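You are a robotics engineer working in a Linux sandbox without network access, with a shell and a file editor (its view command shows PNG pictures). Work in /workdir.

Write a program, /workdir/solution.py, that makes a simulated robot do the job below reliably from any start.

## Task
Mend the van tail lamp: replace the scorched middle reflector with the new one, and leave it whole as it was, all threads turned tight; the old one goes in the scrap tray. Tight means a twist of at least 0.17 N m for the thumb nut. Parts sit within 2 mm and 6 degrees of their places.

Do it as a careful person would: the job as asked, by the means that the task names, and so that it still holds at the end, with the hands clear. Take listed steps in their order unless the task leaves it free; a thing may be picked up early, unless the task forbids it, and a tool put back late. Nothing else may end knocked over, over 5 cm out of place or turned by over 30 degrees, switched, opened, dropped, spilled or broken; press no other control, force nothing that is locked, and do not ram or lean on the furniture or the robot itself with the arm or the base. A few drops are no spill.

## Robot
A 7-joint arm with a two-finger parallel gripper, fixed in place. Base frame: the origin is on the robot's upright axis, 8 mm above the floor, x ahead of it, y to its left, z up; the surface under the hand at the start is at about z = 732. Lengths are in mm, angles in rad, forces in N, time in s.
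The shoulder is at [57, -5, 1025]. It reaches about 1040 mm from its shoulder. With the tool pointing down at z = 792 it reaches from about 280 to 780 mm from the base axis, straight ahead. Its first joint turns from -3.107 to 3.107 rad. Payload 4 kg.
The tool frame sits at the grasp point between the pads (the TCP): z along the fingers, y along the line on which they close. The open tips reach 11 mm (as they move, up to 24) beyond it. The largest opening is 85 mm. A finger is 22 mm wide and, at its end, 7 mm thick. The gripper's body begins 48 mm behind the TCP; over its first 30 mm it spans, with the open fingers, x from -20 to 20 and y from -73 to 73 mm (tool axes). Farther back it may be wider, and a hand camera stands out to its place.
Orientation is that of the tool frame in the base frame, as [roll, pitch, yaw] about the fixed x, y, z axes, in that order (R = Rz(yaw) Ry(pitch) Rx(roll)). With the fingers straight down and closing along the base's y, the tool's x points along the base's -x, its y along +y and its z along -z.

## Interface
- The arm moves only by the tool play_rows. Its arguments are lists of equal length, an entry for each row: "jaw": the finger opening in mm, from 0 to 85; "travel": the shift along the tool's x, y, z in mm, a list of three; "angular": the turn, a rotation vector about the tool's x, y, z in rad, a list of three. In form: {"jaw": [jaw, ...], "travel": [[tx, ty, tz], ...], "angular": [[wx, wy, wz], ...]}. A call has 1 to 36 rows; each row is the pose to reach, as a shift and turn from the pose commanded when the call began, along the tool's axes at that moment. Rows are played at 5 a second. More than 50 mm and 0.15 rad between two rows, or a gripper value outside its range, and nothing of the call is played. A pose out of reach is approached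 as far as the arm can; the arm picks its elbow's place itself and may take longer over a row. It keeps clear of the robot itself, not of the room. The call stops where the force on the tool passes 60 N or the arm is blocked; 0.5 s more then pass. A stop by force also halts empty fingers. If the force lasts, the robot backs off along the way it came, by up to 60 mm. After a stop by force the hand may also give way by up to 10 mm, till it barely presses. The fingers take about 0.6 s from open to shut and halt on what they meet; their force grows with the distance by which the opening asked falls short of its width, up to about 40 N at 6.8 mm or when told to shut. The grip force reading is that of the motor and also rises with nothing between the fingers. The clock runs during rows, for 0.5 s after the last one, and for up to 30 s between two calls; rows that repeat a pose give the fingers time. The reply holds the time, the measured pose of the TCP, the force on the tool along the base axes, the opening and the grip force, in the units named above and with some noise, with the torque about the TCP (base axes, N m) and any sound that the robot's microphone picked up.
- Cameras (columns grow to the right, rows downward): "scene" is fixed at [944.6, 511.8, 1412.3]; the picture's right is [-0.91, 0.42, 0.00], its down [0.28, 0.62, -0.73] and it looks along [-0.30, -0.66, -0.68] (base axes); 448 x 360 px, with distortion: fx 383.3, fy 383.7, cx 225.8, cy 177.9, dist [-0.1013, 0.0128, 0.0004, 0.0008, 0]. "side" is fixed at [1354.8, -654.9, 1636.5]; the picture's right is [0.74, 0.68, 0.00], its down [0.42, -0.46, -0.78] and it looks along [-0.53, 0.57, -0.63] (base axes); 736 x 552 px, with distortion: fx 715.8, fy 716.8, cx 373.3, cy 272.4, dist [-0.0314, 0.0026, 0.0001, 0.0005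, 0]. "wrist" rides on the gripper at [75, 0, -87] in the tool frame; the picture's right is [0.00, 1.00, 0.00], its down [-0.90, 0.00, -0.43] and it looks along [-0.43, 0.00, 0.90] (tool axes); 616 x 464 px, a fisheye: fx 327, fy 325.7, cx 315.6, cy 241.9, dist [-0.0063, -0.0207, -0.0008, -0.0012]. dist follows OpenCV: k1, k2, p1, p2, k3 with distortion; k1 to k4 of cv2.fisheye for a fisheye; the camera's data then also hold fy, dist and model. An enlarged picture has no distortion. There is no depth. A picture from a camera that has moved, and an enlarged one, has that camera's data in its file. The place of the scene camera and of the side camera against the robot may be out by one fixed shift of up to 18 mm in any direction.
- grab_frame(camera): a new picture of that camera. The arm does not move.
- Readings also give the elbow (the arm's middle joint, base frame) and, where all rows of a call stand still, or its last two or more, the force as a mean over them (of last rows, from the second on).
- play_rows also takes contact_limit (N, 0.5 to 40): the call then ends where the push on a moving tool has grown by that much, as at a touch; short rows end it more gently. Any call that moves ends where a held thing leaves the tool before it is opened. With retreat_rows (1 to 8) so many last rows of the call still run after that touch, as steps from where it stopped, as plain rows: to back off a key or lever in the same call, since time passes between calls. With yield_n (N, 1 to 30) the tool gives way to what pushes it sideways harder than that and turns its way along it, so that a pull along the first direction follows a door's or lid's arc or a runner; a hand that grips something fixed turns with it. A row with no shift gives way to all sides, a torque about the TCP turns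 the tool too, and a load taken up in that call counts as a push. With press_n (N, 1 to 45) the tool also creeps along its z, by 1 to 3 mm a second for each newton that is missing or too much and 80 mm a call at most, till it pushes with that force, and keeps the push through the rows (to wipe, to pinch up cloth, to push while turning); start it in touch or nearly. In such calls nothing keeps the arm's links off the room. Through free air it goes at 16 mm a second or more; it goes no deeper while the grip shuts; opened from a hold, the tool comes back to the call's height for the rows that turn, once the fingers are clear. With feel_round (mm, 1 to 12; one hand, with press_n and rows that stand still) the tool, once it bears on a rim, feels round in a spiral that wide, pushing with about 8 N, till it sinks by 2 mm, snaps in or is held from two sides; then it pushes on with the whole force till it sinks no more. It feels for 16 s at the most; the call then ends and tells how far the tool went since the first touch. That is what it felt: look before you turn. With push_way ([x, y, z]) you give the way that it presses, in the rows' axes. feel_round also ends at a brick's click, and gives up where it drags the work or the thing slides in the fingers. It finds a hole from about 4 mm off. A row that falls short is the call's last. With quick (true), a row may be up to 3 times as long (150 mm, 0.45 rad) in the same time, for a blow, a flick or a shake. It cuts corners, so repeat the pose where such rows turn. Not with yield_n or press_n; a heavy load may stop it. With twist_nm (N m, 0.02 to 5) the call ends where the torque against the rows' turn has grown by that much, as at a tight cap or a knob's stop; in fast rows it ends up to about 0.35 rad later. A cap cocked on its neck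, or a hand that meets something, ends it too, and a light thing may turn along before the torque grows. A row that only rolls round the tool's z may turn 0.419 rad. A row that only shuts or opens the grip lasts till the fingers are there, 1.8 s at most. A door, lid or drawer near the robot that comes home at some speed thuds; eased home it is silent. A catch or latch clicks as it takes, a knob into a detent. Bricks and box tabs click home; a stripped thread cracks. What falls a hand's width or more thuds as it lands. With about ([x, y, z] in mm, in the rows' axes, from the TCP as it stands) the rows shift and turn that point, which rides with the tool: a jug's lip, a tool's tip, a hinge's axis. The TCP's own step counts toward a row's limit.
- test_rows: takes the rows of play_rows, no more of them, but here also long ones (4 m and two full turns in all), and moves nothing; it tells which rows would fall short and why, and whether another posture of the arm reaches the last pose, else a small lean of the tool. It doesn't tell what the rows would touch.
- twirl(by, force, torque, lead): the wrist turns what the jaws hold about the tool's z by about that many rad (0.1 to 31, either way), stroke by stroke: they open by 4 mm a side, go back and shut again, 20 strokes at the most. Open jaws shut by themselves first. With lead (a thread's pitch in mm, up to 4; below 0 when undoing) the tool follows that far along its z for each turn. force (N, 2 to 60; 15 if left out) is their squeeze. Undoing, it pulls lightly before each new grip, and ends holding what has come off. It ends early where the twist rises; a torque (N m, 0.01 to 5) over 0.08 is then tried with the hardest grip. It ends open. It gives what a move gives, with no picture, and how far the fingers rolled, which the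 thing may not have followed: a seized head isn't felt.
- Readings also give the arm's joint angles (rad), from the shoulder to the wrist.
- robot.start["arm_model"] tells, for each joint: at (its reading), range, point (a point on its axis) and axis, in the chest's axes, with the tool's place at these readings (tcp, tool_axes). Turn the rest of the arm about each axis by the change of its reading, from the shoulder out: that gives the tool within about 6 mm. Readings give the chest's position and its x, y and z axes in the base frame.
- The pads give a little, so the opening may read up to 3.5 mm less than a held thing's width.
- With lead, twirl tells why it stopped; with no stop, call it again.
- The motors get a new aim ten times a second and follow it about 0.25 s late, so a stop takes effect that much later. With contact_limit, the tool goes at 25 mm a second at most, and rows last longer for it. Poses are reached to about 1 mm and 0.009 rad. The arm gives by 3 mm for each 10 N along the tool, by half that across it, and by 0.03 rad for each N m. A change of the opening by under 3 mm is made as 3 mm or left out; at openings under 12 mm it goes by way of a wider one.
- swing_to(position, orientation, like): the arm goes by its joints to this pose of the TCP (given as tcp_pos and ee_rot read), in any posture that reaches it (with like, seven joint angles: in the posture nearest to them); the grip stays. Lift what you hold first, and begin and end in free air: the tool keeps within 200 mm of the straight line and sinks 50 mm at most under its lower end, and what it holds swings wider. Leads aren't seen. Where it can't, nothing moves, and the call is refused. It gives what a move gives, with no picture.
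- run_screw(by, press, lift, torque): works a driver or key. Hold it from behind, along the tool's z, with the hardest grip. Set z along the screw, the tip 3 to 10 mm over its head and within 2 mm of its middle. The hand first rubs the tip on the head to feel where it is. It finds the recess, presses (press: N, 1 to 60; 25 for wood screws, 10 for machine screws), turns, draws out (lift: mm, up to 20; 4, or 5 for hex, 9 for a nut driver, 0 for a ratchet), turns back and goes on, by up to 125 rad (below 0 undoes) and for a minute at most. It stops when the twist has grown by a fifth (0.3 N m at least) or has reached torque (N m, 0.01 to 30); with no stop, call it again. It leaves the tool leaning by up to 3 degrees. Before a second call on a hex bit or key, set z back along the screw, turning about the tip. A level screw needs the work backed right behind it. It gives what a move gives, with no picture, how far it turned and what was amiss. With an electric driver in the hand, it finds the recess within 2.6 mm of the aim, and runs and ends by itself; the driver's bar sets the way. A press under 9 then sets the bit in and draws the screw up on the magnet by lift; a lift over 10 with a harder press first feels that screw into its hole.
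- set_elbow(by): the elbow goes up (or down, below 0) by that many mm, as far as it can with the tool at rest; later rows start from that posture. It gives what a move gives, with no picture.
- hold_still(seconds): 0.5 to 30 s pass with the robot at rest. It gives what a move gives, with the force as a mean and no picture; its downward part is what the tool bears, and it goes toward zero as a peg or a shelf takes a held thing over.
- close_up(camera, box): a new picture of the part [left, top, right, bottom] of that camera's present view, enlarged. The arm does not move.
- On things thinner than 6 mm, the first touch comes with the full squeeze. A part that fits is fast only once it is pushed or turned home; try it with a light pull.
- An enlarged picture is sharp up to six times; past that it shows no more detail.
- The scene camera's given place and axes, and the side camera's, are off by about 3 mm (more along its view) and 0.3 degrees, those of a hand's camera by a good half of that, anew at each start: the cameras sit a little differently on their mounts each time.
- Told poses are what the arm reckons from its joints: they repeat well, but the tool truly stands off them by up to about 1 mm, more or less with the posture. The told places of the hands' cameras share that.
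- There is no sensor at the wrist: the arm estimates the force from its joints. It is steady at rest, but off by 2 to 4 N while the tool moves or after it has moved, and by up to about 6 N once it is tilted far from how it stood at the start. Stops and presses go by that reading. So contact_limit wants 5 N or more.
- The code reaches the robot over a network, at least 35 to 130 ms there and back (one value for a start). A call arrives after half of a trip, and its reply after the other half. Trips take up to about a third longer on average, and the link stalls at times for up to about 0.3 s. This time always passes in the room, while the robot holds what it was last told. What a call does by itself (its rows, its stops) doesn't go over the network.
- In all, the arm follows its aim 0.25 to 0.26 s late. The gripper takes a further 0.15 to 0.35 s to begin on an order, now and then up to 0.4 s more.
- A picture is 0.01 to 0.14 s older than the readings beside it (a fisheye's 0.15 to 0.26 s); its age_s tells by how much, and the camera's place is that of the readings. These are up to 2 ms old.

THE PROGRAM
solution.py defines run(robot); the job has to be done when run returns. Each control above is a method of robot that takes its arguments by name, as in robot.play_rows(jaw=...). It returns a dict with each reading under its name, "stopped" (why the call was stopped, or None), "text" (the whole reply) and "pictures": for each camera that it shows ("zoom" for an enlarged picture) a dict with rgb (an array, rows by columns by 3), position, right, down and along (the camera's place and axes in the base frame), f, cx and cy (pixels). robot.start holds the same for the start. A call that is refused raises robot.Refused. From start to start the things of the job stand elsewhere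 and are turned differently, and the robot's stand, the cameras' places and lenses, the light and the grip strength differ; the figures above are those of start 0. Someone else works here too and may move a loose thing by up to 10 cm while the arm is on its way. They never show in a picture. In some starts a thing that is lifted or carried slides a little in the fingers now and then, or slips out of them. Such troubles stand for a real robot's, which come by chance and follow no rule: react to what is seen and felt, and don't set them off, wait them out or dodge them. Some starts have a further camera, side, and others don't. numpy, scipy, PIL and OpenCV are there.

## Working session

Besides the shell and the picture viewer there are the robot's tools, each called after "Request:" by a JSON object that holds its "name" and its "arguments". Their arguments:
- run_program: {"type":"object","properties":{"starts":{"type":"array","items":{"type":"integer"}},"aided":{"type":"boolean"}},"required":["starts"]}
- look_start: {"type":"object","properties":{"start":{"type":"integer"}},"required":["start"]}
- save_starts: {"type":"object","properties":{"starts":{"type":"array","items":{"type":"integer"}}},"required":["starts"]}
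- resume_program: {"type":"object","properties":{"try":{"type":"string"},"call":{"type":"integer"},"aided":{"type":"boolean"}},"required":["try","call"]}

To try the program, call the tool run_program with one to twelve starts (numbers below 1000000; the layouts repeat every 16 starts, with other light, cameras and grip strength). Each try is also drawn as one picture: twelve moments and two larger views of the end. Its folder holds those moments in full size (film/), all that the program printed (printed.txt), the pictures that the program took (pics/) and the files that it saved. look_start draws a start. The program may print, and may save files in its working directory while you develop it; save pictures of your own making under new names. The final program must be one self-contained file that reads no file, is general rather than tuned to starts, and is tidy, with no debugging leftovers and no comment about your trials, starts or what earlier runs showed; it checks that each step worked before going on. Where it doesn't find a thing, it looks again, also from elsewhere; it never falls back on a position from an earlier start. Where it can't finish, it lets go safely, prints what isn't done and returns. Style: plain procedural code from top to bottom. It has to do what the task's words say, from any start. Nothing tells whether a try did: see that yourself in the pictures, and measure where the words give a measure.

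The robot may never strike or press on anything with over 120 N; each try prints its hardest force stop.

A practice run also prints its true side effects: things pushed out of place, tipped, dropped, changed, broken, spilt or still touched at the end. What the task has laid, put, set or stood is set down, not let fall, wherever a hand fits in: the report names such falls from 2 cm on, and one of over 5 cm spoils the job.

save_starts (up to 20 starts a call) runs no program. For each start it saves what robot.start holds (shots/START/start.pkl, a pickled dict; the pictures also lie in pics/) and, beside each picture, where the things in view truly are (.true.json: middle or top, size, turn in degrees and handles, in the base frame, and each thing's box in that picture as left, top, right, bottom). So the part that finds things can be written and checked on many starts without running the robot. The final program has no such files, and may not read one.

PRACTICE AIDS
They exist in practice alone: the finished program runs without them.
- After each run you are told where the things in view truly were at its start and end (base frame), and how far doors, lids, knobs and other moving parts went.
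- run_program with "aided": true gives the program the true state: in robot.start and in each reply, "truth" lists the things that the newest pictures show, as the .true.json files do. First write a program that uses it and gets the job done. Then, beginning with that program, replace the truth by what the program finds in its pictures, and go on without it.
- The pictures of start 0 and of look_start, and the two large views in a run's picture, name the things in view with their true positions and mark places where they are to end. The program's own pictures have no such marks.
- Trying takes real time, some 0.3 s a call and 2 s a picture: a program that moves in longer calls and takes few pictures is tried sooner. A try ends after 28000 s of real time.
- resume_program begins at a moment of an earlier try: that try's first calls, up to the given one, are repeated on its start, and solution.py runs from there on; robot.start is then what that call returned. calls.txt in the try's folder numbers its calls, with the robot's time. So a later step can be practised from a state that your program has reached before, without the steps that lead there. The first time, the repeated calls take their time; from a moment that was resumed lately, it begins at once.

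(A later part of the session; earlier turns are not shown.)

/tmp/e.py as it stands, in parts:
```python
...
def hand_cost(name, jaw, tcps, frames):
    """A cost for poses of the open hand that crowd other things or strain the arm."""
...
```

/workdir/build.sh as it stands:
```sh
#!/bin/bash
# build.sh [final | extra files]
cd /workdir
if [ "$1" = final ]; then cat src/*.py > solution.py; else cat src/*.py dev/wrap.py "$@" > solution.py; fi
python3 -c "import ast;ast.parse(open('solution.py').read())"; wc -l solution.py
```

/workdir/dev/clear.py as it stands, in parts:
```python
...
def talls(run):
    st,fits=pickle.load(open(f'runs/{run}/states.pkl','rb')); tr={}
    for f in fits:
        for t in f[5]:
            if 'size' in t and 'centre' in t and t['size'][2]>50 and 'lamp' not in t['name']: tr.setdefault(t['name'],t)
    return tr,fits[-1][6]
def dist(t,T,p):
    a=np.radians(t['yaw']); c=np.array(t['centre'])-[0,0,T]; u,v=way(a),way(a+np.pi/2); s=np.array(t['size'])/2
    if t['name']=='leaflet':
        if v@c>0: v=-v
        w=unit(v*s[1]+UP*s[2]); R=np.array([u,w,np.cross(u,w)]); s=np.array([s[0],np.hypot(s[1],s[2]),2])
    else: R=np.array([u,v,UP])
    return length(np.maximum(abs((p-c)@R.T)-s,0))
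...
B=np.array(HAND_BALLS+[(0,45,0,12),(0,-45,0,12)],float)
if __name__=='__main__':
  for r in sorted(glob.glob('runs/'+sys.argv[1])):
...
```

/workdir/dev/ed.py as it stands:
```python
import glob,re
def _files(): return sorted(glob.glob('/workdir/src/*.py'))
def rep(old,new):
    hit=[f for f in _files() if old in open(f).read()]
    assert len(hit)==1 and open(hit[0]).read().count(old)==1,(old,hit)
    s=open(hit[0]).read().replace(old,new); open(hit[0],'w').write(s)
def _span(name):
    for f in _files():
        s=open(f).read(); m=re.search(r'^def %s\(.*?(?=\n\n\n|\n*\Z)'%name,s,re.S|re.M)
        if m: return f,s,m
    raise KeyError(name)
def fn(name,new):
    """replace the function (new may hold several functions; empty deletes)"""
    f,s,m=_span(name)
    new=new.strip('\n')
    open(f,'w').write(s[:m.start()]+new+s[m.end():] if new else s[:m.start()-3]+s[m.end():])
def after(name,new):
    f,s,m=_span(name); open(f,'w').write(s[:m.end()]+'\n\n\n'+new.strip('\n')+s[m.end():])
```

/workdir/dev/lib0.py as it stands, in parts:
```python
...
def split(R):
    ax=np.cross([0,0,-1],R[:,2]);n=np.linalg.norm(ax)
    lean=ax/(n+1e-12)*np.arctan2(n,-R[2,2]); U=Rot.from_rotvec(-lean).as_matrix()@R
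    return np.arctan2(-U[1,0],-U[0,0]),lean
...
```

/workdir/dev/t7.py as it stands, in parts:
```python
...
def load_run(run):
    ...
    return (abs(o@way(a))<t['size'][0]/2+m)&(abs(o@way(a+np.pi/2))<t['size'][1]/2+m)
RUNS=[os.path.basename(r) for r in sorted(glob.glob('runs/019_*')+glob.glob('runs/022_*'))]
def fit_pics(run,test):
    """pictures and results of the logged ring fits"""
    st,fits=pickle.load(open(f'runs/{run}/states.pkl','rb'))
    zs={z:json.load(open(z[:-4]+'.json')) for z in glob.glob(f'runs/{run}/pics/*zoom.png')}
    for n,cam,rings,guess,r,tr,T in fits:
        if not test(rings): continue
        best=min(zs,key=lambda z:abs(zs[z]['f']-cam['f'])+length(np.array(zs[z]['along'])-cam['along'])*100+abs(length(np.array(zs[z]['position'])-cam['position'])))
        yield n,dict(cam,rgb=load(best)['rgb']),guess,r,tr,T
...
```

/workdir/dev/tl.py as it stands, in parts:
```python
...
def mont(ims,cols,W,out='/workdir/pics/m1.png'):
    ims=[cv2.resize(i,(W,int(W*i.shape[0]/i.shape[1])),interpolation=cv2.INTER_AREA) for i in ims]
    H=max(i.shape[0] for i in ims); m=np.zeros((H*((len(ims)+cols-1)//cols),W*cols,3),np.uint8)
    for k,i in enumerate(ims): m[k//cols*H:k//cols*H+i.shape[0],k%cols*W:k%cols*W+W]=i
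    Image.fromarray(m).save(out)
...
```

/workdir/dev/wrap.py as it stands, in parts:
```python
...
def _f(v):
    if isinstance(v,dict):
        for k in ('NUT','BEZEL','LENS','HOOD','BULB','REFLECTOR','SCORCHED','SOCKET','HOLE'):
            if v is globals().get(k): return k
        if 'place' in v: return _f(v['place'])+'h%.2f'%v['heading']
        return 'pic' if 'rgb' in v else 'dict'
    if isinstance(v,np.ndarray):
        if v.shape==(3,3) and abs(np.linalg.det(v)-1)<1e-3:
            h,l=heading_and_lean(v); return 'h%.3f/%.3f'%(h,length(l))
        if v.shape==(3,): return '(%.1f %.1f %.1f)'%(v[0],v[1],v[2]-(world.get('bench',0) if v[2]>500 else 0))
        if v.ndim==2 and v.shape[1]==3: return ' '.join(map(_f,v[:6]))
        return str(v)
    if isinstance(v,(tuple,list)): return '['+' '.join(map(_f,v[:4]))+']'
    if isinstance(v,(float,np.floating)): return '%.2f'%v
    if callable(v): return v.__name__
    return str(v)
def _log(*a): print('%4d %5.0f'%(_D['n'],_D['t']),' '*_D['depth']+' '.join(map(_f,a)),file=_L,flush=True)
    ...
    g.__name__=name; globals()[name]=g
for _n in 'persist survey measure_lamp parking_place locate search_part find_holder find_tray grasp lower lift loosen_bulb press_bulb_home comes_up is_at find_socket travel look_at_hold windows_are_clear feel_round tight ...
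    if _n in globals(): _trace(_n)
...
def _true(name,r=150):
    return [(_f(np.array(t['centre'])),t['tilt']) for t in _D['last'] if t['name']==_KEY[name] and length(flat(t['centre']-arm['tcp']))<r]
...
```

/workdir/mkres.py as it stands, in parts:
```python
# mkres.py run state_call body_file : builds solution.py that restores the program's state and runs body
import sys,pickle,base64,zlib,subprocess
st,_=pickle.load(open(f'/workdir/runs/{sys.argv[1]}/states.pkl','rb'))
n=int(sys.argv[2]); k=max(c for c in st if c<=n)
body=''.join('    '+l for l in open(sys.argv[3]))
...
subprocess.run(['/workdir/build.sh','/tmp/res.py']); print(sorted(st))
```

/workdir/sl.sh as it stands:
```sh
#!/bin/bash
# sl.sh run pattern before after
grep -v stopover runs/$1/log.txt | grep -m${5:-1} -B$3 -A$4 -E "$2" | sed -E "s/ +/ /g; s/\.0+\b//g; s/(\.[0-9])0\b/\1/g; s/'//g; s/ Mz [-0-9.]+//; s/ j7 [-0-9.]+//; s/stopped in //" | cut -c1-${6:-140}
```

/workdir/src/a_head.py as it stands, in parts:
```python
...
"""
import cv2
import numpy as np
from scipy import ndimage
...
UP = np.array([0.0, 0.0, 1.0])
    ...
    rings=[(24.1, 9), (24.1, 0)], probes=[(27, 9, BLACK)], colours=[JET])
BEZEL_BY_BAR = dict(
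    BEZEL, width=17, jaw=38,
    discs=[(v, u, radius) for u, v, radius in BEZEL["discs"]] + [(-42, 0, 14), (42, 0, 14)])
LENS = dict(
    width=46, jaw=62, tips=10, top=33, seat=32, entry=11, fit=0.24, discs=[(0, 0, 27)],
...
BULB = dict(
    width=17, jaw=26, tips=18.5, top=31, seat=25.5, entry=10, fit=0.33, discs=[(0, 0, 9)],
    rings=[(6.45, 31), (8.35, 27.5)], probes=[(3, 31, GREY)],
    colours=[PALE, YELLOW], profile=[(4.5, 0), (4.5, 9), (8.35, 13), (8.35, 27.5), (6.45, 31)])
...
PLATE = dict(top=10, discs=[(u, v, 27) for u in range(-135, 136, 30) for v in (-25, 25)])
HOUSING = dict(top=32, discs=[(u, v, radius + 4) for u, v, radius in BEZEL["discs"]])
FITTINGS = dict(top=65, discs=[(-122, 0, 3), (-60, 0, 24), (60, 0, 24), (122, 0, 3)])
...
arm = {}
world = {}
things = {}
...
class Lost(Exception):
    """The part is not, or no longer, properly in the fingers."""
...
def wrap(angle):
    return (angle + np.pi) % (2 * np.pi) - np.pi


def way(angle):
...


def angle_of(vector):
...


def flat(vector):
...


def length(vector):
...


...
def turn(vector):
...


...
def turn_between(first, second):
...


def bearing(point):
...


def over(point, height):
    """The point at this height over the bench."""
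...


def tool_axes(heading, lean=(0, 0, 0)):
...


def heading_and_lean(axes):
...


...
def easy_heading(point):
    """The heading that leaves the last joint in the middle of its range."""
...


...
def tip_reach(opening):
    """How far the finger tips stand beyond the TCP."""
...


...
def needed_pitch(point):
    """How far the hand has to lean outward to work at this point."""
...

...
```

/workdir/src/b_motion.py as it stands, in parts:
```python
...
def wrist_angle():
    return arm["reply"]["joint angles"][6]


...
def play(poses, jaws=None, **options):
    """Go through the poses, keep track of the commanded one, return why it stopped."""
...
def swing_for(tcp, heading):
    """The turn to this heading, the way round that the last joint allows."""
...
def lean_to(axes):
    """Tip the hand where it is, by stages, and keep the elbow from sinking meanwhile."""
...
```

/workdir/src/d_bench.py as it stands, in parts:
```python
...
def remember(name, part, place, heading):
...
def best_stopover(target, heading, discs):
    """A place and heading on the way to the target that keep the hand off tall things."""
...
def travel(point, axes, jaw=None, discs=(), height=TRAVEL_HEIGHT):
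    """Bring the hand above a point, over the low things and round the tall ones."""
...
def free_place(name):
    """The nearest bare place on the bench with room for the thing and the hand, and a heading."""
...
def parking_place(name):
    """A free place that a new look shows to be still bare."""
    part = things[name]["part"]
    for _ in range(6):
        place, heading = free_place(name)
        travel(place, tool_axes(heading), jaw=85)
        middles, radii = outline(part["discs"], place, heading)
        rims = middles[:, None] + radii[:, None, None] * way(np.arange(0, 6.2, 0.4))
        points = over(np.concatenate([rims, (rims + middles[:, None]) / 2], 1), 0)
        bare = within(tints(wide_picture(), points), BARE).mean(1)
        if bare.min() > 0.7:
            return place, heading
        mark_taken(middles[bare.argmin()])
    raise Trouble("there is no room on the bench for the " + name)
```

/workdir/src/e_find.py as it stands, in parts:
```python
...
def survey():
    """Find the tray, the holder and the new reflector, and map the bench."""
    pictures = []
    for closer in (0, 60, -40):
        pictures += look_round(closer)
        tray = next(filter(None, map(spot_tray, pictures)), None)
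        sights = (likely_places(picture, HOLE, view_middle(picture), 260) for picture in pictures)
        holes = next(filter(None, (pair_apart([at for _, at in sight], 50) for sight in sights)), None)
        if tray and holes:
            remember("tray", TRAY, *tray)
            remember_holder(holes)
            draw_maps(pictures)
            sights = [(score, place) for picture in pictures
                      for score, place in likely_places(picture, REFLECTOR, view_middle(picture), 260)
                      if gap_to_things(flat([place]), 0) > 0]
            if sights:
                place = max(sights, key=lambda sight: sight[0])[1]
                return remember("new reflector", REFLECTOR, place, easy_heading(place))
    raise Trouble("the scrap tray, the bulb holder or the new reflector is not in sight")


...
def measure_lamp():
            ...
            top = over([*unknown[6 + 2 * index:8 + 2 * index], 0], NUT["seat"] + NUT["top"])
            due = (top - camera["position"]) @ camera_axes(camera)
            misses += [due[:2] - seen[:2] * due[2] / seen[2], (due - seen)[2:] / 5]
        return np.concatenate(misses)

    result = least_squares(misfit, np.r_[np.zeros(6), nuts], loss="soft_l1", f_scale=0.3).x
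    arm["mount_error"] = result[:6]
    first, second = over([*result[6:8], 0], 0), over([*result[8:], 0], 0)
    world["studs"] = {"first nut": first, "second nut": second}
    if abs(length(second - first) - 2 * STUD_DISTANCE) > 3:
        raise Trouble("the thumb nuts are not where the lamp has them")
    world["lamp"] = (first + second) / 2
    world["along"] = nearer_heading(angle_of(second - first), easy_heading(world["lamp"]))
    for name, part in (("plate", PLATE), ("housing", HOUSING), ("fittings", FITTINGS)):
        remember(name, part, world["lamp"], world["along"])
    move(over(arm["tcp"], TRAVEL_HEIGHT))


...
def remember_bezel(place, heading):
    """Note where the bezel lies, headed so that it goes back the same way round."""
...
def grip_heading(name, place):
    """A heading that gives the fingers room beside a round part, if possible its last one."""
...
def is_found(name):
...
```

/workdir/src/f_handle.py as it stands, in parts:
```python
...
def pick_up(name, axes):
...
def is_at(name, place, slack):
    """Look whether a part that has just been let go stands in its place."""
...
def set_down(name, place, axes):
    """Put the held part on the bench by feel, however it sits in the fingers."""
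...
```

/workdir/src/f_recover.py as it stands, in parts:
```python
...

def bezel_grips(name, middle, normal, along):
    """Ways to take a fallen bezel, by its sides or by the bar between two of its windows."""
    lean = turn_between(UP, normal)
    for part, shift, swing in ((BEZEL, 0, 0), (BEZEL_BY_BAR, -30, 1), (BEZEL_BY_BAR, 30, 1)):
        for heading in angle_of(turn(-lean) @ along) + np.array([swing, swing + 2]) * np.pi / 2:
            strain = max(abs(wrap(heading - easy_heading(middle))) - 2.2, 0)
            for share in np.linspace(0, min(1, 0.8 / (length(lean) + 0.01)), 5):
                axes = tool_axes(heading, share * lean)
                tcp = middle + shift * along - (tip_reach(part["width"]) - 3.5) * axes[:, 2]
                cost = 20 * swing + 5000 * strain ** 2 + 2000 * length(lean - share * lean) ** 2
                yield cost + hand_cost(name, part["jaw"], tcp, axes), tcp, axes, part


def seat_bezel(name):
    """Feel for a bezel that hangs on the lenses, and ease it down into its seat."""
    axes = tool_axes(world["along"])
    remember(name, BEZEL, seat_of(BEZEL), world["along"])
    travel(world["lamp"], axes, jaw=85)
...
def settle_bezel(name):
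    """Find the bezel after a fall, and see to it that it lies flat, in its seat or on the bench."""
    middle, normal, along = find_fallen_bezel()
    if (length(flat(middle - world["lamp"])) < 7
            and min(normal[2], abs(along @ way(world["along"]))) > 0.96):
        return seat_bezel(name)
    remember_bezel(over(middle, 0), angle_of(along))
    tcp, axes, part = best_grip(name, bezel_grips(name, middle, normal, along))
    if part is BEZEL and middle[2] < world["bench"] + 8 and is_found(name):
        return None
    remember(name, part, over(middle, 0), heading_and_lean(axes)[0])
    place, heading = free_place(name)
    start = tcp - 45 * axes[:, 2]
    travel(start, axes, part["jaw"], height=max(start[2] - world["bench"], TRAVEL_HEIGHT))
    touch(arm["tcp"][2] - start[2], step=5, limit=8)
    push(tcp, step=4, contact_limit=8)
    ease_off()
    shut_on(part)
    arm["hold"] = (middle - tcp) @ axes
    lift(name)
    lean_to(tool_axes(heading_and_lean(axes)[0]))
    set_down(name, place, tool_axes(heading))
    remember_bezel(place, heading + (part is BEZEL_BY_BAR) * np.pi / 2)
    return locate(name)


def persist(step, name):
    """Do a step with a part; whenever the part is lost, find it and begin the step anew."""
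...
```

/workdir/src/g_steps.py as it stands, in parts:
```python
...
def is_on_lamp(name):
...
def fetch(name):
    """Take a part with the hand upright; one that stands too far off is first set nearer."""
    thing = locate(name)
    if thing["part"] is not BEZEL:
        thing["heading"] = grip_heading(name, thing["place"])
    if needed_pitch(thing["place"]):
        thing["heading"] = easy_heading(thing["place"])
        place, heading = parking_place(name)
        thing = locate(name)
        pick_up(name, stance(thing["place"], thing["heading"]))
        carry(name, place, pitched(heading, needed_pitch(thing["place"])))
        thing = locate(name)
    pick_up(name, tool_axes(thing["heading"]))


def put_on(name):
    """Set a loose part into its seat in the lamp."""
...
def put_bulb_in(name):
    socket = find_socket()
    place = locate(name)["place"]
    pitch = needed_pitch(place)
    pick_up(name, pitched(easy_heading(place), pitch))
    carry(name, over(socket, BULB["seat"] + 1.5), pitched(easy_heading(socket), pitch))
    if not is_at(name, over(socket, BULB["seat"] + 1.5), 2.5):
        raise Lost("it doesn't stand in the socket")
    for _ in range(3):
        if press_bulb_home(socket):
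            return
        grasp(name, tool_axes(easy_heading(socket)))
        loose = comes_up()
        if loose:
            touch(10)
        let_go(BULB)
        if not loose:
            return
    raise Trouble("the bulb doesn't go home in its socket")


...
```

```bash
cd /workdir && python3 - <<'E'
exec(open('/workdir/dev/ed.py').read())
rep('''    if not is_at(name, over(socket, BULB["seat"] + 1.5), 2.5):
        raise Lost("it doesn't stand in the socket")
''','')
E
cat > dev/plan.py <<'E'
exec(open('/workdir/dev/clear.py').read().split("if __name__")[0])
seen=set()
for r in sorted(glob.glob('runs/033_*'))+sorted(glob.glob('runs/024_*'))+sorted(glob.glob('runs/022_*')):
    run=os.path.basename(r); lay=int(run.split('start')[1])%16
    if lay in seen: continue
    try: pics,_=load_run(run)
    except Exception: continue
    seen.add(lay); tr,T=talls(run)
    for name, part in (("plate", PLATE),("housing",HOUSING), ("fittings", FITTINGS)): remember(name, part, world["lamp"], world["along"])
    def clear(a,ha,b,hb):
        s=np.linspace(0,1,25); F=np.array([tool_axes(ha+k*(hb-ha)) for k in s]); pts=(a+s[:,None]*(b-a)-[0,0,T])[:,None]+B[:,:3]@np.swapaxes(F,1,2)
        return min((dist(t,T,pts)-B[:,3]).min() for t in tr.values())
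    def go(a,ha,b,hb):
        a,b=over(a,108),over(b,108); arm.update(tcp=a,axes=tool_axes(ha),reply={'joint angles':[0]*6+[wrap(ha-easy_heading(a))]})
        ha=heading_and_lean(arm['axes'])[0]; hb=ha+swing_for(b,hb); st=best_stopover(b,hb,[])
        return min(clear(b,hb,over(b,25),hb),*([clear(a,ha,*st),clear(*st,b,hb)] if st else [clear(a,ha,b,hb)]))
    out=[];last=None
    for n in ('second nut','first nut','bezel','lens','hood'):
        t=things[n]; p,h=free_place(n); c=go(t['place'],t['heading'],p,h)
        if last: c=min(c,go(*last,p,h))
        out.append('%s d%.0f c%.0f'%(n[:3],length(flat(p-t['place'])),c)); remember(n,t['part'],p,h); last=p,h
    t=things['new reflector']
    if needed_pitch(t['place']):
        p,h=free_place('new reflector'); out.append('ref d%.0f c%.0f'%(length(flat(p-t['place'])),go(p,h,world['lamp'],world['along'])))
    print(lay,' | '.join(out))
E
python3 dev/plan.py
```

```text
8 sec d95 c68 | fir d98 c112 | bez d232 c44 | len d107 c91 | hoo d224 c135 | ref d395 c85
9 sec d105 c171 | fir d219 c30 | bez d402 c52 | len d359 c65 | hoo d344 c101 | ref d419 c88
10 sec d254 c111 | fir d167 c29 | bez d338 c56 | len d386 c28 | hoo d412 c24 | ref d386 c70
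11 sec d95 c50 | fir d105 c89 | bez d158 c93 | len d208 c93 | hoo d91 c93
12 sec d93 c133 | fir d95 c127 | bez d154 c46 | len d215 c77 | hoo d279 c108 | ref d233 c162
13 sec d217 c37 | fir d93 c63 | bez d387 c87 | len d364 c128 | hoo d366 c40 | ref d474 c64
14 sec d92 c85 | fir d104 c144 | bez d158 c144 | len d218 c144 | hoo d206 c144
15 sec d93 c92 | fir d96 c157 | bez d144 c153 | len d215 c153 | hoo d208 c153
0 sec d95 c76 | fir d97 c112 | bez d326 c56 | len d104 c77 | hoo d136 c50 | ref d376 c145
1 sec d94 c74 | fir d92 c115 | bez d338 c50 | len d104 c84 | hoo d136 c50
2 sec d93 c137 | fir d93 c116 | bez d312 c45 | len d128 c51 | hoo d133 c64 | ref d43 c169
3 sec d94 c54 | fir d120 c55 | bez d311 c62 | len d349 c31 | hoo d352 c32 | ref d172 c77
4 sec d93 c97 | fir d94 c119 | bez d319 c50 | len d104 c69 | hoo d136 c46 | ref d323 c108
6 sec d96 c74 | fir d93 c118 | bez d289 c50 | len d104 c93 | hoo d132 c58 | ref d254 c151
5 sec d92 c88 | fir d95 c81 | bez d346 c67 | len d104 c68 | hoo d136 c43 | ref d346 c133
7 sec d91 c160 | fir d93 c169 | bez d152 c65 | len d231 c66 | hoo d228 c111 | ref d194 c203
```

```bash
cd /workdir && sed -i "s/ feel_nut roomy_place'/ feel_nut roomy_place find_fallen_bezel seat_bezel best_grip'/; s/'NUT','BEZEL','LENS'/'NUT','BEZEL','BEZEL_BY_BAR','LENS'/; s/^    if isinstance(world\['studs'\],tuple).*/    world.setdefault('falls',0)/" dev/wrap.py && cat > /tmp/body.py <<'E'
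def once(name,first=[1]):
    if first: first.pop(); raise Lost('resumed')
    put_on(name)
persist(once,'bezel')
for n in ('first nut','second nut'): persist(locate,n)
E
python3 mkres.py 033_start3000 363 /tmp/body.py
```

```text
1868 solution.py
[36, 83, 129, 147, 165, 183, 219, 240, 288, 318, 336, 353]
```

Request:
{"name": "resume_program", "arguments": {"try": "033_start3000", "call": 363, "aided": true}}

```text
start 3000: the program ran to its end; ended at 775 s after 58 calls; force stops 0; side effects: none; picture: runs/036_start3000/film.png
truly, at the start (base frame, mm): reflector middle [882.0, 20.0, 754.0], turned 68.0 degrees; amber bulb hood middle [714.0, -11.0, 790.0], turned 91.0 degrees; lamp lens middle [715.0, -71.0, 792.0], turned 91.0 degrees; lamp lens middle [714.0, -11.0, 792.0], turned 91.0 degrees; lamp lens middle [714.0, 49.0, 792.0], turned 91.0 degrees; lamp bezel middle [714.0, -11.0, 784.0], turned 91.0 degrees; thumb nut middle [716.0, -133.0, 795.0], turned 91.0 degrees; thumb nut middle [713.0, 111.0, 795.0], turned 91.0 degrees; scorched middle reflector middle [714.0, -11.0, 776.0], turned 91.0 degrees; lamp scrap top [668.0, -282.0, 748.0], turned 91.0 degrees; leaflet middle [394.0, -16.0, 877.0], turned 77.0 degrees; bulb holder middle [651.0, 238.0, 752.0], turned 91.0 degrees
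truly, at the end (base frame, mm): reflector middle [715.0, -11.0, 776.0], turned -34.0 degrees; amber bulb hood middle [715.0, -11.0, 790.0], turned 91.0 degrees; lamp lens middle [715.0, -71.0, 792.0], turned 91.0 degrees; lamp lens middle [715.0, -11.0, 792.0], turned 90.0 degrees; lamp lens middle [714.0, 49.0, 792.0], turned 91.0 degrees; lamp bezel middle [715.0, -11.0, 784.0], turned 91.0 degrees; thumb nut middle [619.0, -132.0, 751.0], turned -7.0 degrees; thumb nut middle [620.0, 101.0, 751.0], turned -6.0 degrees; scorched middle reflector middle [661.0, -277.0, 758.0], turned -174.0 degrees; lamp scrap top [670.0, -282.0, 748.0], turned 90.0 degrees; bulb holder middle [651.0, 238.0, 752.0], turned 91.0 degrees; leaflet middle [394.0, -16.0, 877.0], turned 77.0 degrees; scrap tray middle [670.0, -282.0, 759.0], turned 90.0 degrees
The bezel has to be taken again: resumed.
```

```bash
cd /workdir && python3 mkres.py 033_start3001 372 /tmp/body.py
```

```text
1868 solution.py
[36, 83, 132, 156, 176, 194, 229, 252, 291, 324, 342, 360]
```

Request:
{"name": "resume_program", "arguments": {"try": "033_start3001", "call": 372, "aided": true}}

```text
start 3001: the program ran to its end; ended at 748 s after 62 calls; force stops 0; side effects: none; picture: runs/037_start3001/film.png
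truly, at the start (base frame, mm): reflector middle [797.0, -100.0, 743.0], turned 72.0 degrees; amber bulb hood middle [698.0, -79.0, 780.0], turned 86.0 degrees; lamp lens middle [694.0, -139.0, 782.0], turned 86.0 degrees; lamp lens middle [698.0, -79.0, 782.0], turned 86.0 degrees; lamp lens middle [702.0, -19.0, 782.0], turned 86.0 degrees; lamp bezel middle [698.0, -79.0, 773.0], turned 86.0 degrees; thumb nut middle [689.0, -201.0, 784.0], turned 86.0 degrees; thumb nut middle [707.0, 43.0, 784.0], turned 86.0 degrees; scorched middle reflector middle [698.0, -79.0, 765.0], turned 86.0 degrees; lamp scrap top [629.0, -345.0, 737.0], turned 86.0 degrees; parts box middle [275.0, -530.0, 783.0], turned 86.0 degrees; leaflet middle [457.0, -47.0, 866.0], turned 92.0 degrees; scrap tray middle [629.0, -345.0, 748.0], turned 86.0 degrees
truly, at the end (base frame, mm): reflector middle [698.0, -79.0, 765.0], turned -15.0 degrees; amber bulb hood middle [699.0, -78.0, 780.0], turned 86.0 degrees; lamp lens middle [694.0, -139.0, 782.0], turned 86.0 degrees; lamp lens middle [698.0, -79.0, 782.0], turned 94.0 degrees; lamp lens middle [703.0, -18.0, 782.0], turned 93.0 degrees; lamp bezel middle [698.0, -78.0, 773.0], turned -94.0 degrees; thumb nut middle [530.0, -343.0, 740.0], turned -11.0 degrees; thumb nut middle [617.0, 67.0, 740.0], turned -20.0 degrees; scorched middle reflector middle [622.0, -339.0, 747.0], turned 176.0 degrees; lamp scrap top [629.0, -345.0, 737.0], turned 86.0 degrees; bulb holder middle [655.0, 175.0, 741.0], turned 85.0 degrees; leaflet middle [457.0, -47.0, 866.0], turned 92.0 degrees; scrap tray middle [629.0, -345.0, 748.0], turned 86.0 degrees
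The bezel has to be taken again: resumed.
```

```bash
cd /workdir && ./sl.sh 037_start3001 "<find_fallen_bezel" 0 44 1 130 | grep -v "lens\|^[0-9 ]*>"; ./sl.sh 036_start3000 "<find_fallen_bezel" 0 30 1 130 | grep "best_grip \[\|TRUTH\|set_down"
```

```text
 388 671 <find_fallen_bezel [(629.9 -72 13.6) (-0.3 0 0.9) (0.1 1 0)]
 388 671 <best_grip [(632.5 -42.1 33.9) h3.055/0 BEZEL_BY_BAR]
 389 676 . play 4 (670.6 109.3 309.1) e (0.4 -0.3 -0.9) h-2.962/0.003 F [-1.5 1.4 -2.5] w 85.3 g 0 el578 
 390 678 . play 5 (632.4 -41.8 310.3) e (-0.1 0.3 0.3) h3.053/0.004 F [0.1 0.8 -1.1] w 85.3 g 0 el621 
 391 680 . play 7 (631.9 -41.7 108.8) e (-0.6 0.4 0.8) h3.051/0.003 F [-0.9 -0.2 -2.4] w 38.1 g 0.1 el579 
 392 682 . play 6 conta=8 (632.4 -42.2 79.5) e (0.1 -0.2 0.6) h3.051/0.003 F [-0.6 0.2 -0.6] w 38.1 g 0 el566 
 393 685 . play 12 conta=8 (632.1 -42.1 34.4) e (-0.4 -0 0.5) h3.051/0.003 F [0.2 0.6 -0.4] w 38.1 g 0.2 el545 
 394 686 . play 1 (631.9 -42.2 34.6) e (-0.6 -0.1 0.7) h3.051/0.003 F [-0.04 0.53 -0.23] w 17.7 g 44.6 el545 
 395 690 . play 11 conta=9 (632.5 -42.1 75.4) e (0 -0 -0.5) h3.051/0.004 F [0.1 0.9 -2.2] w 17.3 g 44.6 el564 
 395 690 TRUTH lamp bezel (631 -73 53.9) yaw 85 tilt 19
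 396 690 . play 1 (632.5 -42.1 75.5) e (0 -0 -0.4) h3.051/0.003 F [0.11 0.83 -2.21] w 17.3 g 44.9 el564 
 397 691 . play 1 (632.6 -42.1 75.4) e (0.1 -0 -0.5) h3.060/0.003 F [0.2 0.3 -2.3] w 17.3 g 44.9 el564 
 398 692 . play 2 (631.7 -42 108.4) e (-0.8 0.1 0.4) h3.060/0.004 F [0.2 0.3 -3.6] w 17.3 g 44.5 el578 
 398 692 TRUTH lamp bezel (630 -72 86.9) yaw 85 tilt 19
 399 696 . play 12 (655 317.5 108.6) e (0.1 -0.5 0.6) h2.536/0.004 F [-0.3 1 -1.7] w 17.3 g 44.8 el490 
 399 696 TRUTH lamp bezel (639 292 86.9) yaw 55 tilt 19
 400 697 . play 4 (597.4 278.2 108.8) e (-0.1 0.1 0.8) h2.008/0.003 F [0.3 -0.8 -2] w 17.3 g 45.1 el547 
 400 697 TRUTH lamp bezel (571 264 86.9) yaw 25 tilt 19
 401 703 . play 36 conta=6 (597.2 278.6 34.4) e (-0.2 0.5 34.2) h2.011/0.004 F [-0.2 -0.1 0.3] w 17.3 g 44.6 el513 STOP row 27: th
 401 703 TRUTH lamp bezel (570 265 12.9) yaw 25 tilt 19
 402 704 . play 1 (597.1 278.6 34.4) e (-0.3 0.5 -0) h2.011/0.006 F [-0.08 -0.02 -0.9] w 38.4 g 0 el513 
 402 704 TRUTH lamp bezel (570 266 3.9) yaw 26 tilt 0
 403 705 . play 3 (597.9 278.1 64.8) e (0.5 -0 0.4) h2.011/0.004 F [-0.4 0.8 -2.1] w 38.4 g 0 el528 
 404 706 . play 3 (597.1 277.6 107.3) e (-0.5 -0.5 -0.7) h2.002/0.003 F [-0.4 1.6 -2] w 38.4 g 0 el547 
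 405 709 . play 11 (570.5 265.5 108.1) e (0.2 0.1 0.1) h-2.706/0.002 F [-1.2 1.3 -2] w 74.5 g 0 el580 
 406 710 . play 3 (570.5 265.6 108) e (0.2 0.2 0) h-2.709/0.002 F [-1.16 1.28 -1.97] w 74.5 g 0.1 el579 
 407 710 =match_rings [(623.9 292.3 0) 0.6] err lamp bezel [53.9 26.3]
 408 710 =match_rings [(516.4 241.1 0) 0.4] err lamp bezel [-53.6 -24.9]
 408 710 <locate (570.2 266.7 0)h-2.7
 408 710 <settle_bezel (570.2 266.7 0)h-2.7
 409 712 . play 3 (569.7 267.2 107.8) e (-0.5 0.5 -0.2) h-2.701/0.002 F [-1.06 0.88 -2.19] w 74.5 g 0 el579 
 410 712 =match_rings [(623.9 292.2 0) 0.56] err lamp bezel [53.9 26.2]
 411 712 =match_rings [(516.3 241 0) 0.42] err lamp bezel [-53.7 -25]
 411 712 <locate (570.1 266.6 0)h-2.7
 412 713 . play 2 (570.2 266.3 45.9) e (0.1 -0.3 -0.4) h-2.701/0.003 F [0.1 1.3 -1] w 74.5 g 0 el552 
 413 715 . play 6 conta=8 (570 266.5 19.8) e (-0.1 -0.1 -0.5) h-2.691/0.002 F [0.1 0.2 -1.5] w 74.5 g 0.1 el538 
 379 700 <best_grip [(589.4 -161.8 32.3) h3.131/0.146 BEZEL_BY_BAR]
 386 721 TRUTH lamp bezel (593 -132 55.2) yaw 89 tilt 16
 388 723 TRUTH lamp bezel (590 -132 55.2) yaw 89 tilt 8
 388 723 >set_down bezel (546.1 -179.3 0) h3.131/0
 389 724 TRUTH lamp bezel (590 -132 88.2) yaw 89 tilt 8
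 390 725 TRUTH lamp bezel (547 -179 89.2) yaw 89 tilt 8
 391 731 TRUTH lamp bezel (547 -179 9.2) yaw 89 tilt 7
 392 732 TRUTH lamp bezel (548 -180 5.2) yaw 89 tilt 0
```

```bash
cd /workdir && python3 - <<'E'
exec(open('/workdir/dev/ed.py').read())
rep('''BEZEL_BY_BAR = dict(
    BEZEL, width=17, jaw=38,
    discs=[(v, u, radius) for u, v, radius in BEZEL["discs"]] + [(-42, 0, 14), (42, 0, 14)])
''','''BEZEL_BY_BAR = dict(BEZEL, width=17, jaw=38, discs=[(v, u, r) for u, v, r in BEZEL["discs"]])
''')
rep('''    remember(name, part, over(middle, 0), heading_and_lean(axes)[0])
    place, heading = free_place(name)
''','''    place, heading = free_place(name)
    swing = heading - things[name]["heading"]
    remember(name, part, over(middle, 0), heading_and_lean(axes)[0])
''')
rep('''    lean_to(tool_axes(heading_and_lean(axes)[0]))
    set_down(name, place, tool_axes(heading))
    remember_bezel(place, heading + (part is BEZEL_BY_BAR) * np.pi / 2)
''','''    lean_to(tool_axes(things[name]["heading"]))
    set_down(name, place, tool_axes(things[name]["heading"] + swing))
    remember(name, BEZEL, place, heading)
''')
E
cat > /tmp/body.py <<'E'
def test(u,v,yaw):
    first=[1]
    def once(name):
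        if first:
            first.pop()
            if is_on_lamp(name):
                travel(world['lamp'],tool_axes(world['along'])); pick_up(name,tool_axes(world['along']))
            else: fetch(name)
            travel(world['lamp']+u*way(world['along'])+v*way(world['along']+np.pi/2),tool_axes(world['along']+yaw))
            play([(arm['tcp'],arm['axes'])]*5,[74]*5); arm['load']=None
            _log('!INJECT',u,v,yaw,str(_true(name,300))); raise Lost('test')
        _log('!RESULT',str(_true(name,300)))
    persist(once,'bezel')
for a in ((0,4,0),(0,14,0),(5,-22,0.1),(30,0,0.05),(60,2,0),(0,10,0.6),(-150,30,0),(0,40,0)): test(*a)
E
python3 mkres.py 033_start3000 353 /tmp/body.py
```

```text
1875 solution.py
[36, 83, 129, 147, 165, 183, 219, 240, 288, 318, 336, 353]
```

Request:
{"name": "resume_program", "arguments": {"try": "033_start3000", "call": 353, "aided": true}}

```text
start 3000: the program ran to its end; ended at 1011 s after 193 calls; force stops 0; side effects: van bezel is still touched; picture: runs/038_start3000/film.png
truly, at the start (base frame, mm): reflector middle [882.0, 20.0, 754.0], turned 68.0 degrees; amber bulb hood middle [714.0, -11.0, 790.0], turned 91.0 degrees; lamp lens middle [715.0, -71.0, 792.0], turned 91.0 degrees; lamp lens middle [714.0, -11.0, 792.0], turned 91.0 degrees; lamp lens middle [714.0, 49.0, 792.0], turned 91.0 degrees; lamp bezel middle [714.0, -11.0, 784.0], turned 91.0 degrees; thumb nut middle [716.0, -133.0, 795.0], turned 91.0 degrees; thumb nut middle [713.0, 111.0, 795.0], turned 91.0 degrees; scorched middle reflector middle [714.0, -11.0, 776.0], turned 91.0 degrees; lamp scrap top [668.0, -282.0, 748.0], turned 91.0 degrees; leaflet middle [394.0, -16.0, 877.0], turned 77.0 degrees; bulb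 holder middle [651.0, 238.0, 752.0], turned 91.0 degrees
truly, at the end (base frame, mm): reflector middle [715.0, -11.0, 776.0], turned -39.0 degrees; amber bulb hood middle [715.0, -11.0, 790.0], turned 87.0 degrees; lamp lens middle [717.0, -72.0, 792.0], turned 88.0 degrees; lamp lens middle [716.0, -11.0, 792.0], turned 91.0 degrees; lamp lens middle [715.0, 49.0, 792.0], turned 90.0 degrees; lamp bezel middle [683.0, -14.0, 789.0], turned 92.0 degrees; thumb nut middle [622.0, -135.0, 751.0], turned -8.0 degrees; thumb nut middle [620.0, 101.0, 751.0], turned -6.0 degrees; scorched middle reflector middle [660.0, -277.0, 758.0], turned -173.0 degrees; lamp scrap top [668.0, -282.0, 748.0], turned 91.0 degrees; scrap tray middle [668.0, -282.0, 759.0], turned 91.0 degrees; leaflet middle [394.0, -16.0, 877.0], turned 77.0 degrees; bulb holder middle [651.0, 238.0, 752.0], turned 91.0 degrees
The bezel has to be taken again: it slipped out of the fingers.
The bezel has to be taken again: test.
The bezel has to be taken again: the fingers are 11 mm apart.
The bezel has to be taken again: the fingers are 0 mm apart.
The bezel has to be taken again: the fingers are 0 mm apart.
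The bezel has to be taken again: the fingers are 0 mm apart.
The bezel has to be taken again: the fingers are 0 mm apart.
The bezel has to be taken again: the fingers are 0 mm apart.
n run
    try: (globals().get('_resume') or _run)(_Proxy(robot))
         ~~~~~~~~~~~~~~~~~~~~~~~~~~~~~~~~~~^^^^^^^^^^^^^^^
  File "solution.py", line 1875, in _resume
    for a in ((0,4,0),(0,14,0),(5,-22,0.1),(30,0,0.05),(60,2,0),(0,10,0.6),(-150,30,0),(0,40,0)): test(*a)
                                                                                                  ~~~~^^^^
  File "solution.py", line 1874, in test
    persist(once,'bezel')
    ~~~~~~~^^^^^^^^^^^^^^
  File "solution.py", line 1809, in g
    try: r=fn(*a,**k)
           ~~^^^^^^^^
  File "solution.py", line 1486, in persist
    raise Trouble("the %s can't be handled" % name)
<run_path>.Trouble: the bezel can't be handled
```

```bash
cd /workdir && cat > bl.sh <<'E'
#!/bin/bash
grep -E "<find_fallen_b|<best_grip|>seat_bez|!|Error|Trouble" runs/$1*/log.txt | sed -E "s/ +/ /g; s/\.0+\b//g; s/'//g" | cut -c1-${2:-130}
E
chmod +x bl.sh; ./bl.sh 038
```

```text
 363 674 !travel Lost(it slipped out of the fingers)
 380 702 <find_fallen_bezel [(594.3 -134.1 12.5) (-0.3 0 1) (0 1 -0)]
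 380 702 <best_grip [(590 -163.9 32.6) h3.096/0.147 BEZEL_BY_BAR]
 399 743 !RESULT [((548 -187 5.2), 0)]
 409 759 !INJECT 0 14 0 [((706 -11 58.2), 43)]
 425 786 <find_fallen_bezel [(705.8 -12.2 57.8) (-0.7 -0 0.8) (-0 1 -0)]
 425 786 <best_grip [(700.4 -12.2 72.1) h1.590/0.355 BEZEL]
 431 802 !settle_bezel Lost(the fingers are 11 mm apart)
 448 831 <find_fallen_bezel [(682.8 -12.4 44.6) (-0.8 -0 0.5) (-0 1 -0)]
 448 831 <best_grip [(679.2 -42.4 64.4) h-3.132/0.198 BEZEL_BY_BAR]
 454 846 !settle_bezel Lost(the fingers are 0 mm apart)
 471 873 <find_fallen_bezel [(682.7 -11.6 44.6) (-0.8 -0 0.5) (-0 1 0)]
 471 873 <best_grip [(678.8 -41.6 64.2) h-3.141/0.198 BEZEL_BY_BAR]
 477 888 !settle_bezel Lost(the fingers are 0 mm apart)
 494 915 <find_fallen_bezel [(682.9 -13.2 44.6) (-0.8 -0 0.6) (-0 1 0)]
 494 915 <best_grip [(679.2 -43.2 64.3) h-3.136/0.198 BEZEL_BY_BAR]
 500 929 !settle_bezel Lost(the fingers are 0 mm apart)
 517 956 <find_fallen_bezel [(683.2 -12 45) (-0.8 -0 0.6) (-0 1 0)]
 517 956 <best_grip [(679.6 -42.1 64.5) h-3.133/0.198 BEZEL_BY_BAR]
 523 970 !settle_bezel Lost(the fingers are 0 mm apart)
 540 997 <find_fallen_bezel [(682.4 -12.2 45.8) (-0.8 -0 0.6) (-0 1 0)]
 540 997 <best_grip [(678.7 -42.2 65.5) h-3.136/0.198 BEZEL_BY_BAR]
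 546 1011 !settle_bezel Lost(the fingers are 0 mm apart)
 546 1011 !persist Trouble("the bezel cant be handled")
 raise Trouble("the %s cant be handled" % name)
<run_path>.Trouble: the bezel cant be handled
```

```bash
cd /workdir && ./sl.sh 038_start3000 "^ 454 " 3 0 1 130; python3 - <<'E'
exec(open('/workdir/dev/ed.py').read())
rep('''                tcp = middle + shift * along - (tip_reach(part["width"]) - 3.5) * axes[:, 2]
''','''                slant = normal @ axes[:, 0]
                depth = 3.5 + 4 * abs(slant) - tip_reach(part["width"])
                tcp = middle + shift * along + axes @ [10 * slant, 0, depth]
''')
E
sed -i 's/^for a in ((0,4,0),(0,14,0)/for a in ((0,4,0),(0,14,0),(0,4,0)/' /tmp/body.py; python3 mkres.py 033_start3000 353 /tmp/body.py
```

```text
 451 842 . play 7 (669.7 -42.8 108.7) e (-0.6 -0.3 0.2) h-3.134/0.196 F [0.4 0.2 0] w 38.4 g 0.1 el585 
 452 843 . play 1 conta=8 (669.7 -42.7 108.6) e (-0.5 -0.1 0.1) h-3.134/0.196 F [0.2 0.3 -0.1] w 38.4 g 0 el585 
 453 845 . play 12 conta=8 (674.6 -43.3 87.6) e (-4.6 -0.9 23.2) h-3.132/0.196 F [-0.1 1.1 0.6] w 38.4 g 0.1 el575 STOP row 8: the
 454 846 . play 1 (673.9 -42.5 88) e (-0.5 0 0.4) h-3.132/0.196 F [-0.78 2.2 0.88] w 0 g 36.8 el575 
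1877 solution.py
[36, 83, 129, 147, 165, 183, 219, 240, 288, 318, 336, 353]
```

Request:
{"name": "resume_program", "arguments": {"try": "033_start3000", "call": 353, "aided": true}}

```text
start 3000: the program ran to its end; ended at 1031 s after 208 calls; force stops 0; side effects: none; picture: runs/039_start3000/film.png
truly, at the start (base frame, mm): reflector middle [882.0, 20.0, 754.0], turned 68.0 degrees; amber bulb hood middle [714.0, -11.0, 790.0], turned 91.0 degrees; lamp lens middle [715.0, -71.0, 792.0], turned 91.0 degrees; lamp lens middle [714.0, -11.0, 792.0], turned 91.0 degrees; lamp lens middle [714.0, 49.0, 792.0], turned 91.0 degrees; lamp bezel middle [714.0, -11.0, 784.0], turned 91.0 degrees; thumb nut middle [716.0, -133.0, 795.0], turned 91.0 degrees; thumb nut middle [713.0, 111.0, 795.0], turned 91.0 degrees; scorched middle reflector middle [714.0, -11.0, 776.0], turned 91.0 degrees; lamp scrap top [668.0, -282.0, 748.0], turned 91.0 degrees; leaflet middle [394.0, -16.0, 877.0], turned 77.0 degrees; bulb holder middle [651.0, 238.0, 752.0], turned 91.0 degrees
truly, at the end (base frame, mm): reflector middle [715.0, -11.0, 776.0], turned -33.0 degrees; amber bulb hood middle [715.0, -10.0, 790.0], turned 90.0 degrees; lamp lens middle [714.0, -70.0, 792.0], turned 94.0 degrees; lamp lens middle [715.0, -11.0, 792.0], turned 94.0 degrees; lamp lens middle [714.0, 50.0, 792.0], turned 89.0 degrees; lamp bezel middle [812.0, 3.0, 748.0], turned 77.0 degrees; thumb nut middle [618.0, -131.0, 751.0], turned -7.0 degrees; thumb nut middle [618.0, 102.0, 751.0], turned -7.0 degrees; scorched middle reflector middle [660.0, -277.0, 758.0], turned -173.0 degrees; lamp scrap top [668.0, -282.0, 748.0], turned 91.0 degrees; bulb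 holder middle [651.0, 238.0, 752.0], turned 91.0 degrees; leaflet middle [394.0, -16.0, 877.0], turned 77.0 degrees
The bezel has to be taken again: test.
The bezel has to be taken again: test.
The bezel has to be taken again: the fingers are 11 mm apart.
The bezel has to be taken again: test.
The bezel has to be taken again: the fingers are 12 mm apart.
The bezel has to be taken again: test.
tion.py", line 1483, in persist
    (settle_bezel if name == "bezel" else stand_up)(name)
    ~~~~~~~~~~~~~~~~~~~~~~~~~~~~~~~~~~~~~~~~~~~~~~~^^^^^^
  File "solution.py", line 1811, in g
    try: r=fn(*a,**k)
           ~~^^^^^^^^
  File "solution.py", line 1457, in settle_bezel
    tcp, axes, part = best_grip(name, bezel_grips(name, middle, normal, along))
                      ~~~~~~~~~^^^^^^^^^^^^^^^^^^^^^^^^^^^^^^^^^^^^^^^^^^^^^^^^
  File "solution.py", line 1811, in g
    try: r=fn(*a,**k)
           ~~^^^^^^^^
  File "solution.py", line 1314, in best_grip
    raise Trouble("the %s has fallen out of the arm's reach" % name)
<run_path>.Trouble: the bezel has fallen out of the arm's reach
```

```bash
cd /workdir && ./bl.sh 039
```

```text
 364 677 !INJECT 0 4 0 [((636 -10 17.2), 155)]
 380 704 <find_fallen_bezel [(637 -10.2 16.7) (0.4 -0 0.9) (-0 1 0)]
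 380 704 <best_grip [(644.2 -40.2 35) h-3.129/0.302 BEZEL_BY_BAR]
 399 743 !RESULT [((547 -195 5.2), 180)]
 409 759 !INJECT 0 14 0 [((699 -11 57.2), 134)]
 425 787 <find_fallen_bezel [(699 -11.8 55.5) (-0.7 -0 0.7) (-0 1 -0)]
 425 787 <best_grip [(693.4 -11.9 69.7) h1.588/0.374 BEZEL]
 431 803 !settle_bezel Lost(the fingers are 11 mm apart)
 449 833 <find_fallen_bezel [(683.5 -12.7 45.4) (-0.8 -0 0.6) (-0 1 -0)]
 449 833 <best_grip [(673.6 -42.8 61) h-3.127/0.198 BEZEL_BY_BAR]
 467 867 !RESULT []
 477 883 !INJECT 0 4 0 [((701 -11 57.2), 134)]
 493 909 <find_fallen_bezel [(700.8 -11.7 55.9) (-0.7 0 0.7) (0 1 0)]
 493 909 <best_grip [(695.2 -11.6 70.1) h1.527/0.375 BEZEL]
 499 926 !settle_bezel Lost(the fingers are 12 mm apart)
 516 954 <find_fallen_bezel [(683.2 -11.7 45) (-0.8 -0 0.6) (-0 1 0)]
 516 954 <best_grip [(673.1 -41.8 60.5) h-3.136/0.198 BEZEL_BY_BAR]
 535 990 !RESULT [((556 -195 5.2), 180)]
 545 1005 !INJECT 5 -22 0.10 [((812 3 5.2), 0)]
 561 1031 <find_fallen_bezel [(813.1 1.9 5.9) (0 -0 1) (0.2 1 -0)]
 561 1031 !best_grip Trouble("the bezel has fallen out of the arms reach")
 561 1031 !settle_bezel Trouble("the bezel has fallen out of the arms reach")
 561 1031 !persist Trouble("the bezel has fallen out of the arms reach")
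 raise Trouble("the %s has fallen out of the arms reach" % name)
<run_path>.Trouble: the bezel has fallen out of the arms reach
```

```bash
cd /workdir && cat > /tmp/v.py <<'E'
exec(open('/workdir/dev/t7.py').read())
d={}
for n,pic,guess,r,tr,T in fit_pics('039_start3000',lambda r:r==BEZEL['rings']):
    d[n]=(pic['rgb'],[t['tilt'] for t in tr if t['name']=='lamp bezel'],round(float(r[1]),2))
print({n:v[1:] for n,v in d.items()})
ks=sorted(d); mont([np.uint8(255*(d[k][0]/255)**0.5) for k in (ks[0],ks[2])],2,500,'/tmp/a.png')
E
python3 /tmp/v.py
```

```text
{356: ([0], 0.56), 357: ([0], 0.5), 398: ([180], 0.42), 399: ([180], 0.46), 401: ([180], 0.43), 402: ([180], 0.46), 466: ([], 0.47), 467: ([], 0.41), 469: ([], 0.46), 470: ([], 0.45), 534: ([180], 0.33), 535: ([180], 0.45), 537: ([180], 0.42), 538: ([180], 0.44)}
```

View /tmp/a.png

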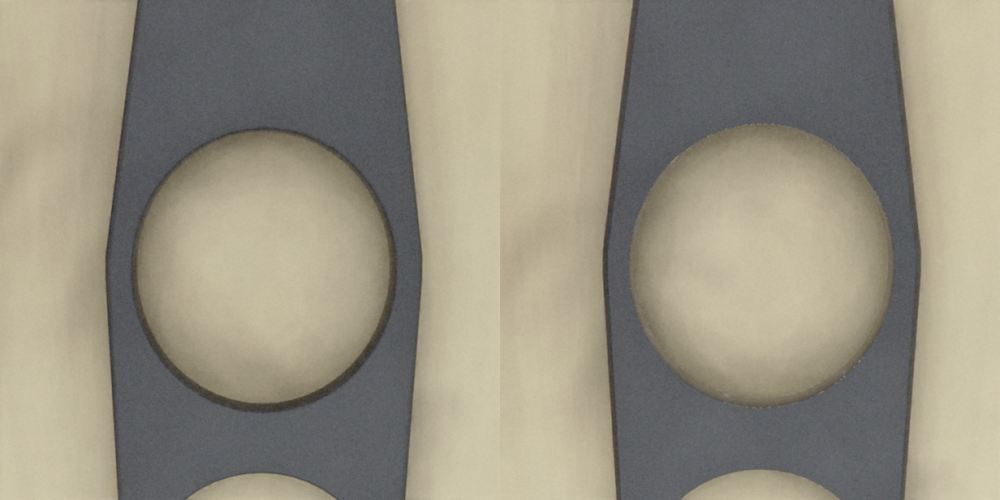

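```bash
cd /workdir && python3 - <<'E'
exec(open('/workdir/dev/ed.py').read())
fn('bezel_grips','''
def bezel_grips(name, middle, normal, along):
    """Ways to take a fallen bezel, by its sides or by the bar between two of its windows."""
    tilt = turn_between(UP, normal)
    leans = [share * tilt for share in np.linspace(0, min(1, 0.8 / (length(tilt) + 0.01)), 5)]
    leans += [pitch * way(bearing(middle) - np.pi / 2) for pitch in (0.15, 0.3, 0.45, 0.6)]
    for part, shift, swing in ((BEZEL, 0, 0), (BEZEL_BY_BAR, -30, 1), (BEZEL_BY_BAR, 30, 1)):
        for lean, quarters in product(leans, (swing, swing + 2)):
            heading = angle_of(turn(-lean) @ along) + quarters * np.pi / 2
            axes = tool_axes(heading, lean)
            slant, cant, _ = normal @ axes
            depth = 3.5 + 4 * abs(slant) - tip_reach(part["width"])
            tcp = middle + shift * along + axes @ [10 * slant, 0, depth]
            strain = max(abs(wrap(heading - easy_heading(middle))) - 2.2, 0)
            cost = 20 * swing + 5000 * (strain ** 2 + cant ** 2) + 2000 * slant ** 2
            yield cost + hand_cost(name, part["jaw"], tcp, axes), tcp, axes, part
''')
rep('''import cv2
import numpy''','''from itertools import product

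import cv2
import numpy''')
rep('''    if part is BEZEL and middle[2] < world["bench"] + 8 and is_found(name):
        return None
''','''    handy = part is BEZEL and middle[2] < world["bench"] + 8 and not needed_pitch(middle)
    if handy and is_found(name):
        return None
''')
rep('''    lean_to(tool_axes(things[name]["heading"]))
    set_down''','''    set_down''')
rep('''    if thing["part"] is not BEZEL:
        thing["heading"] = grip_heading(name, thing["place"])
    if needed_pitch(thing["place"]):
''','''    if thing["part"] is not BEZEL:
        thing["heading"] = grip_heading(name, thing["place"])
    elif needed_pitch(thing["place"]):
        raise Lost("it lies too far off")
    if needed_pitch(thing["place"]):
''')
E
sed -i 's/^for a in .*/for a in ((5,-25,0.1),(5,-95,0.2),(30,0,0.05),(60,2,0),(0,10,0.6),(-150,30,0),(0,40,0),(0,-35,0),(0,1.5,0)): test(*a)/' /tmp/body.py; python3 mkres.py 033_start3000 353 /tmp/body.py
```

```text
1883 solution.py
[36, 83, 129, 147, 165, 183, 219, 240, 288, 318, 336, 353]
```

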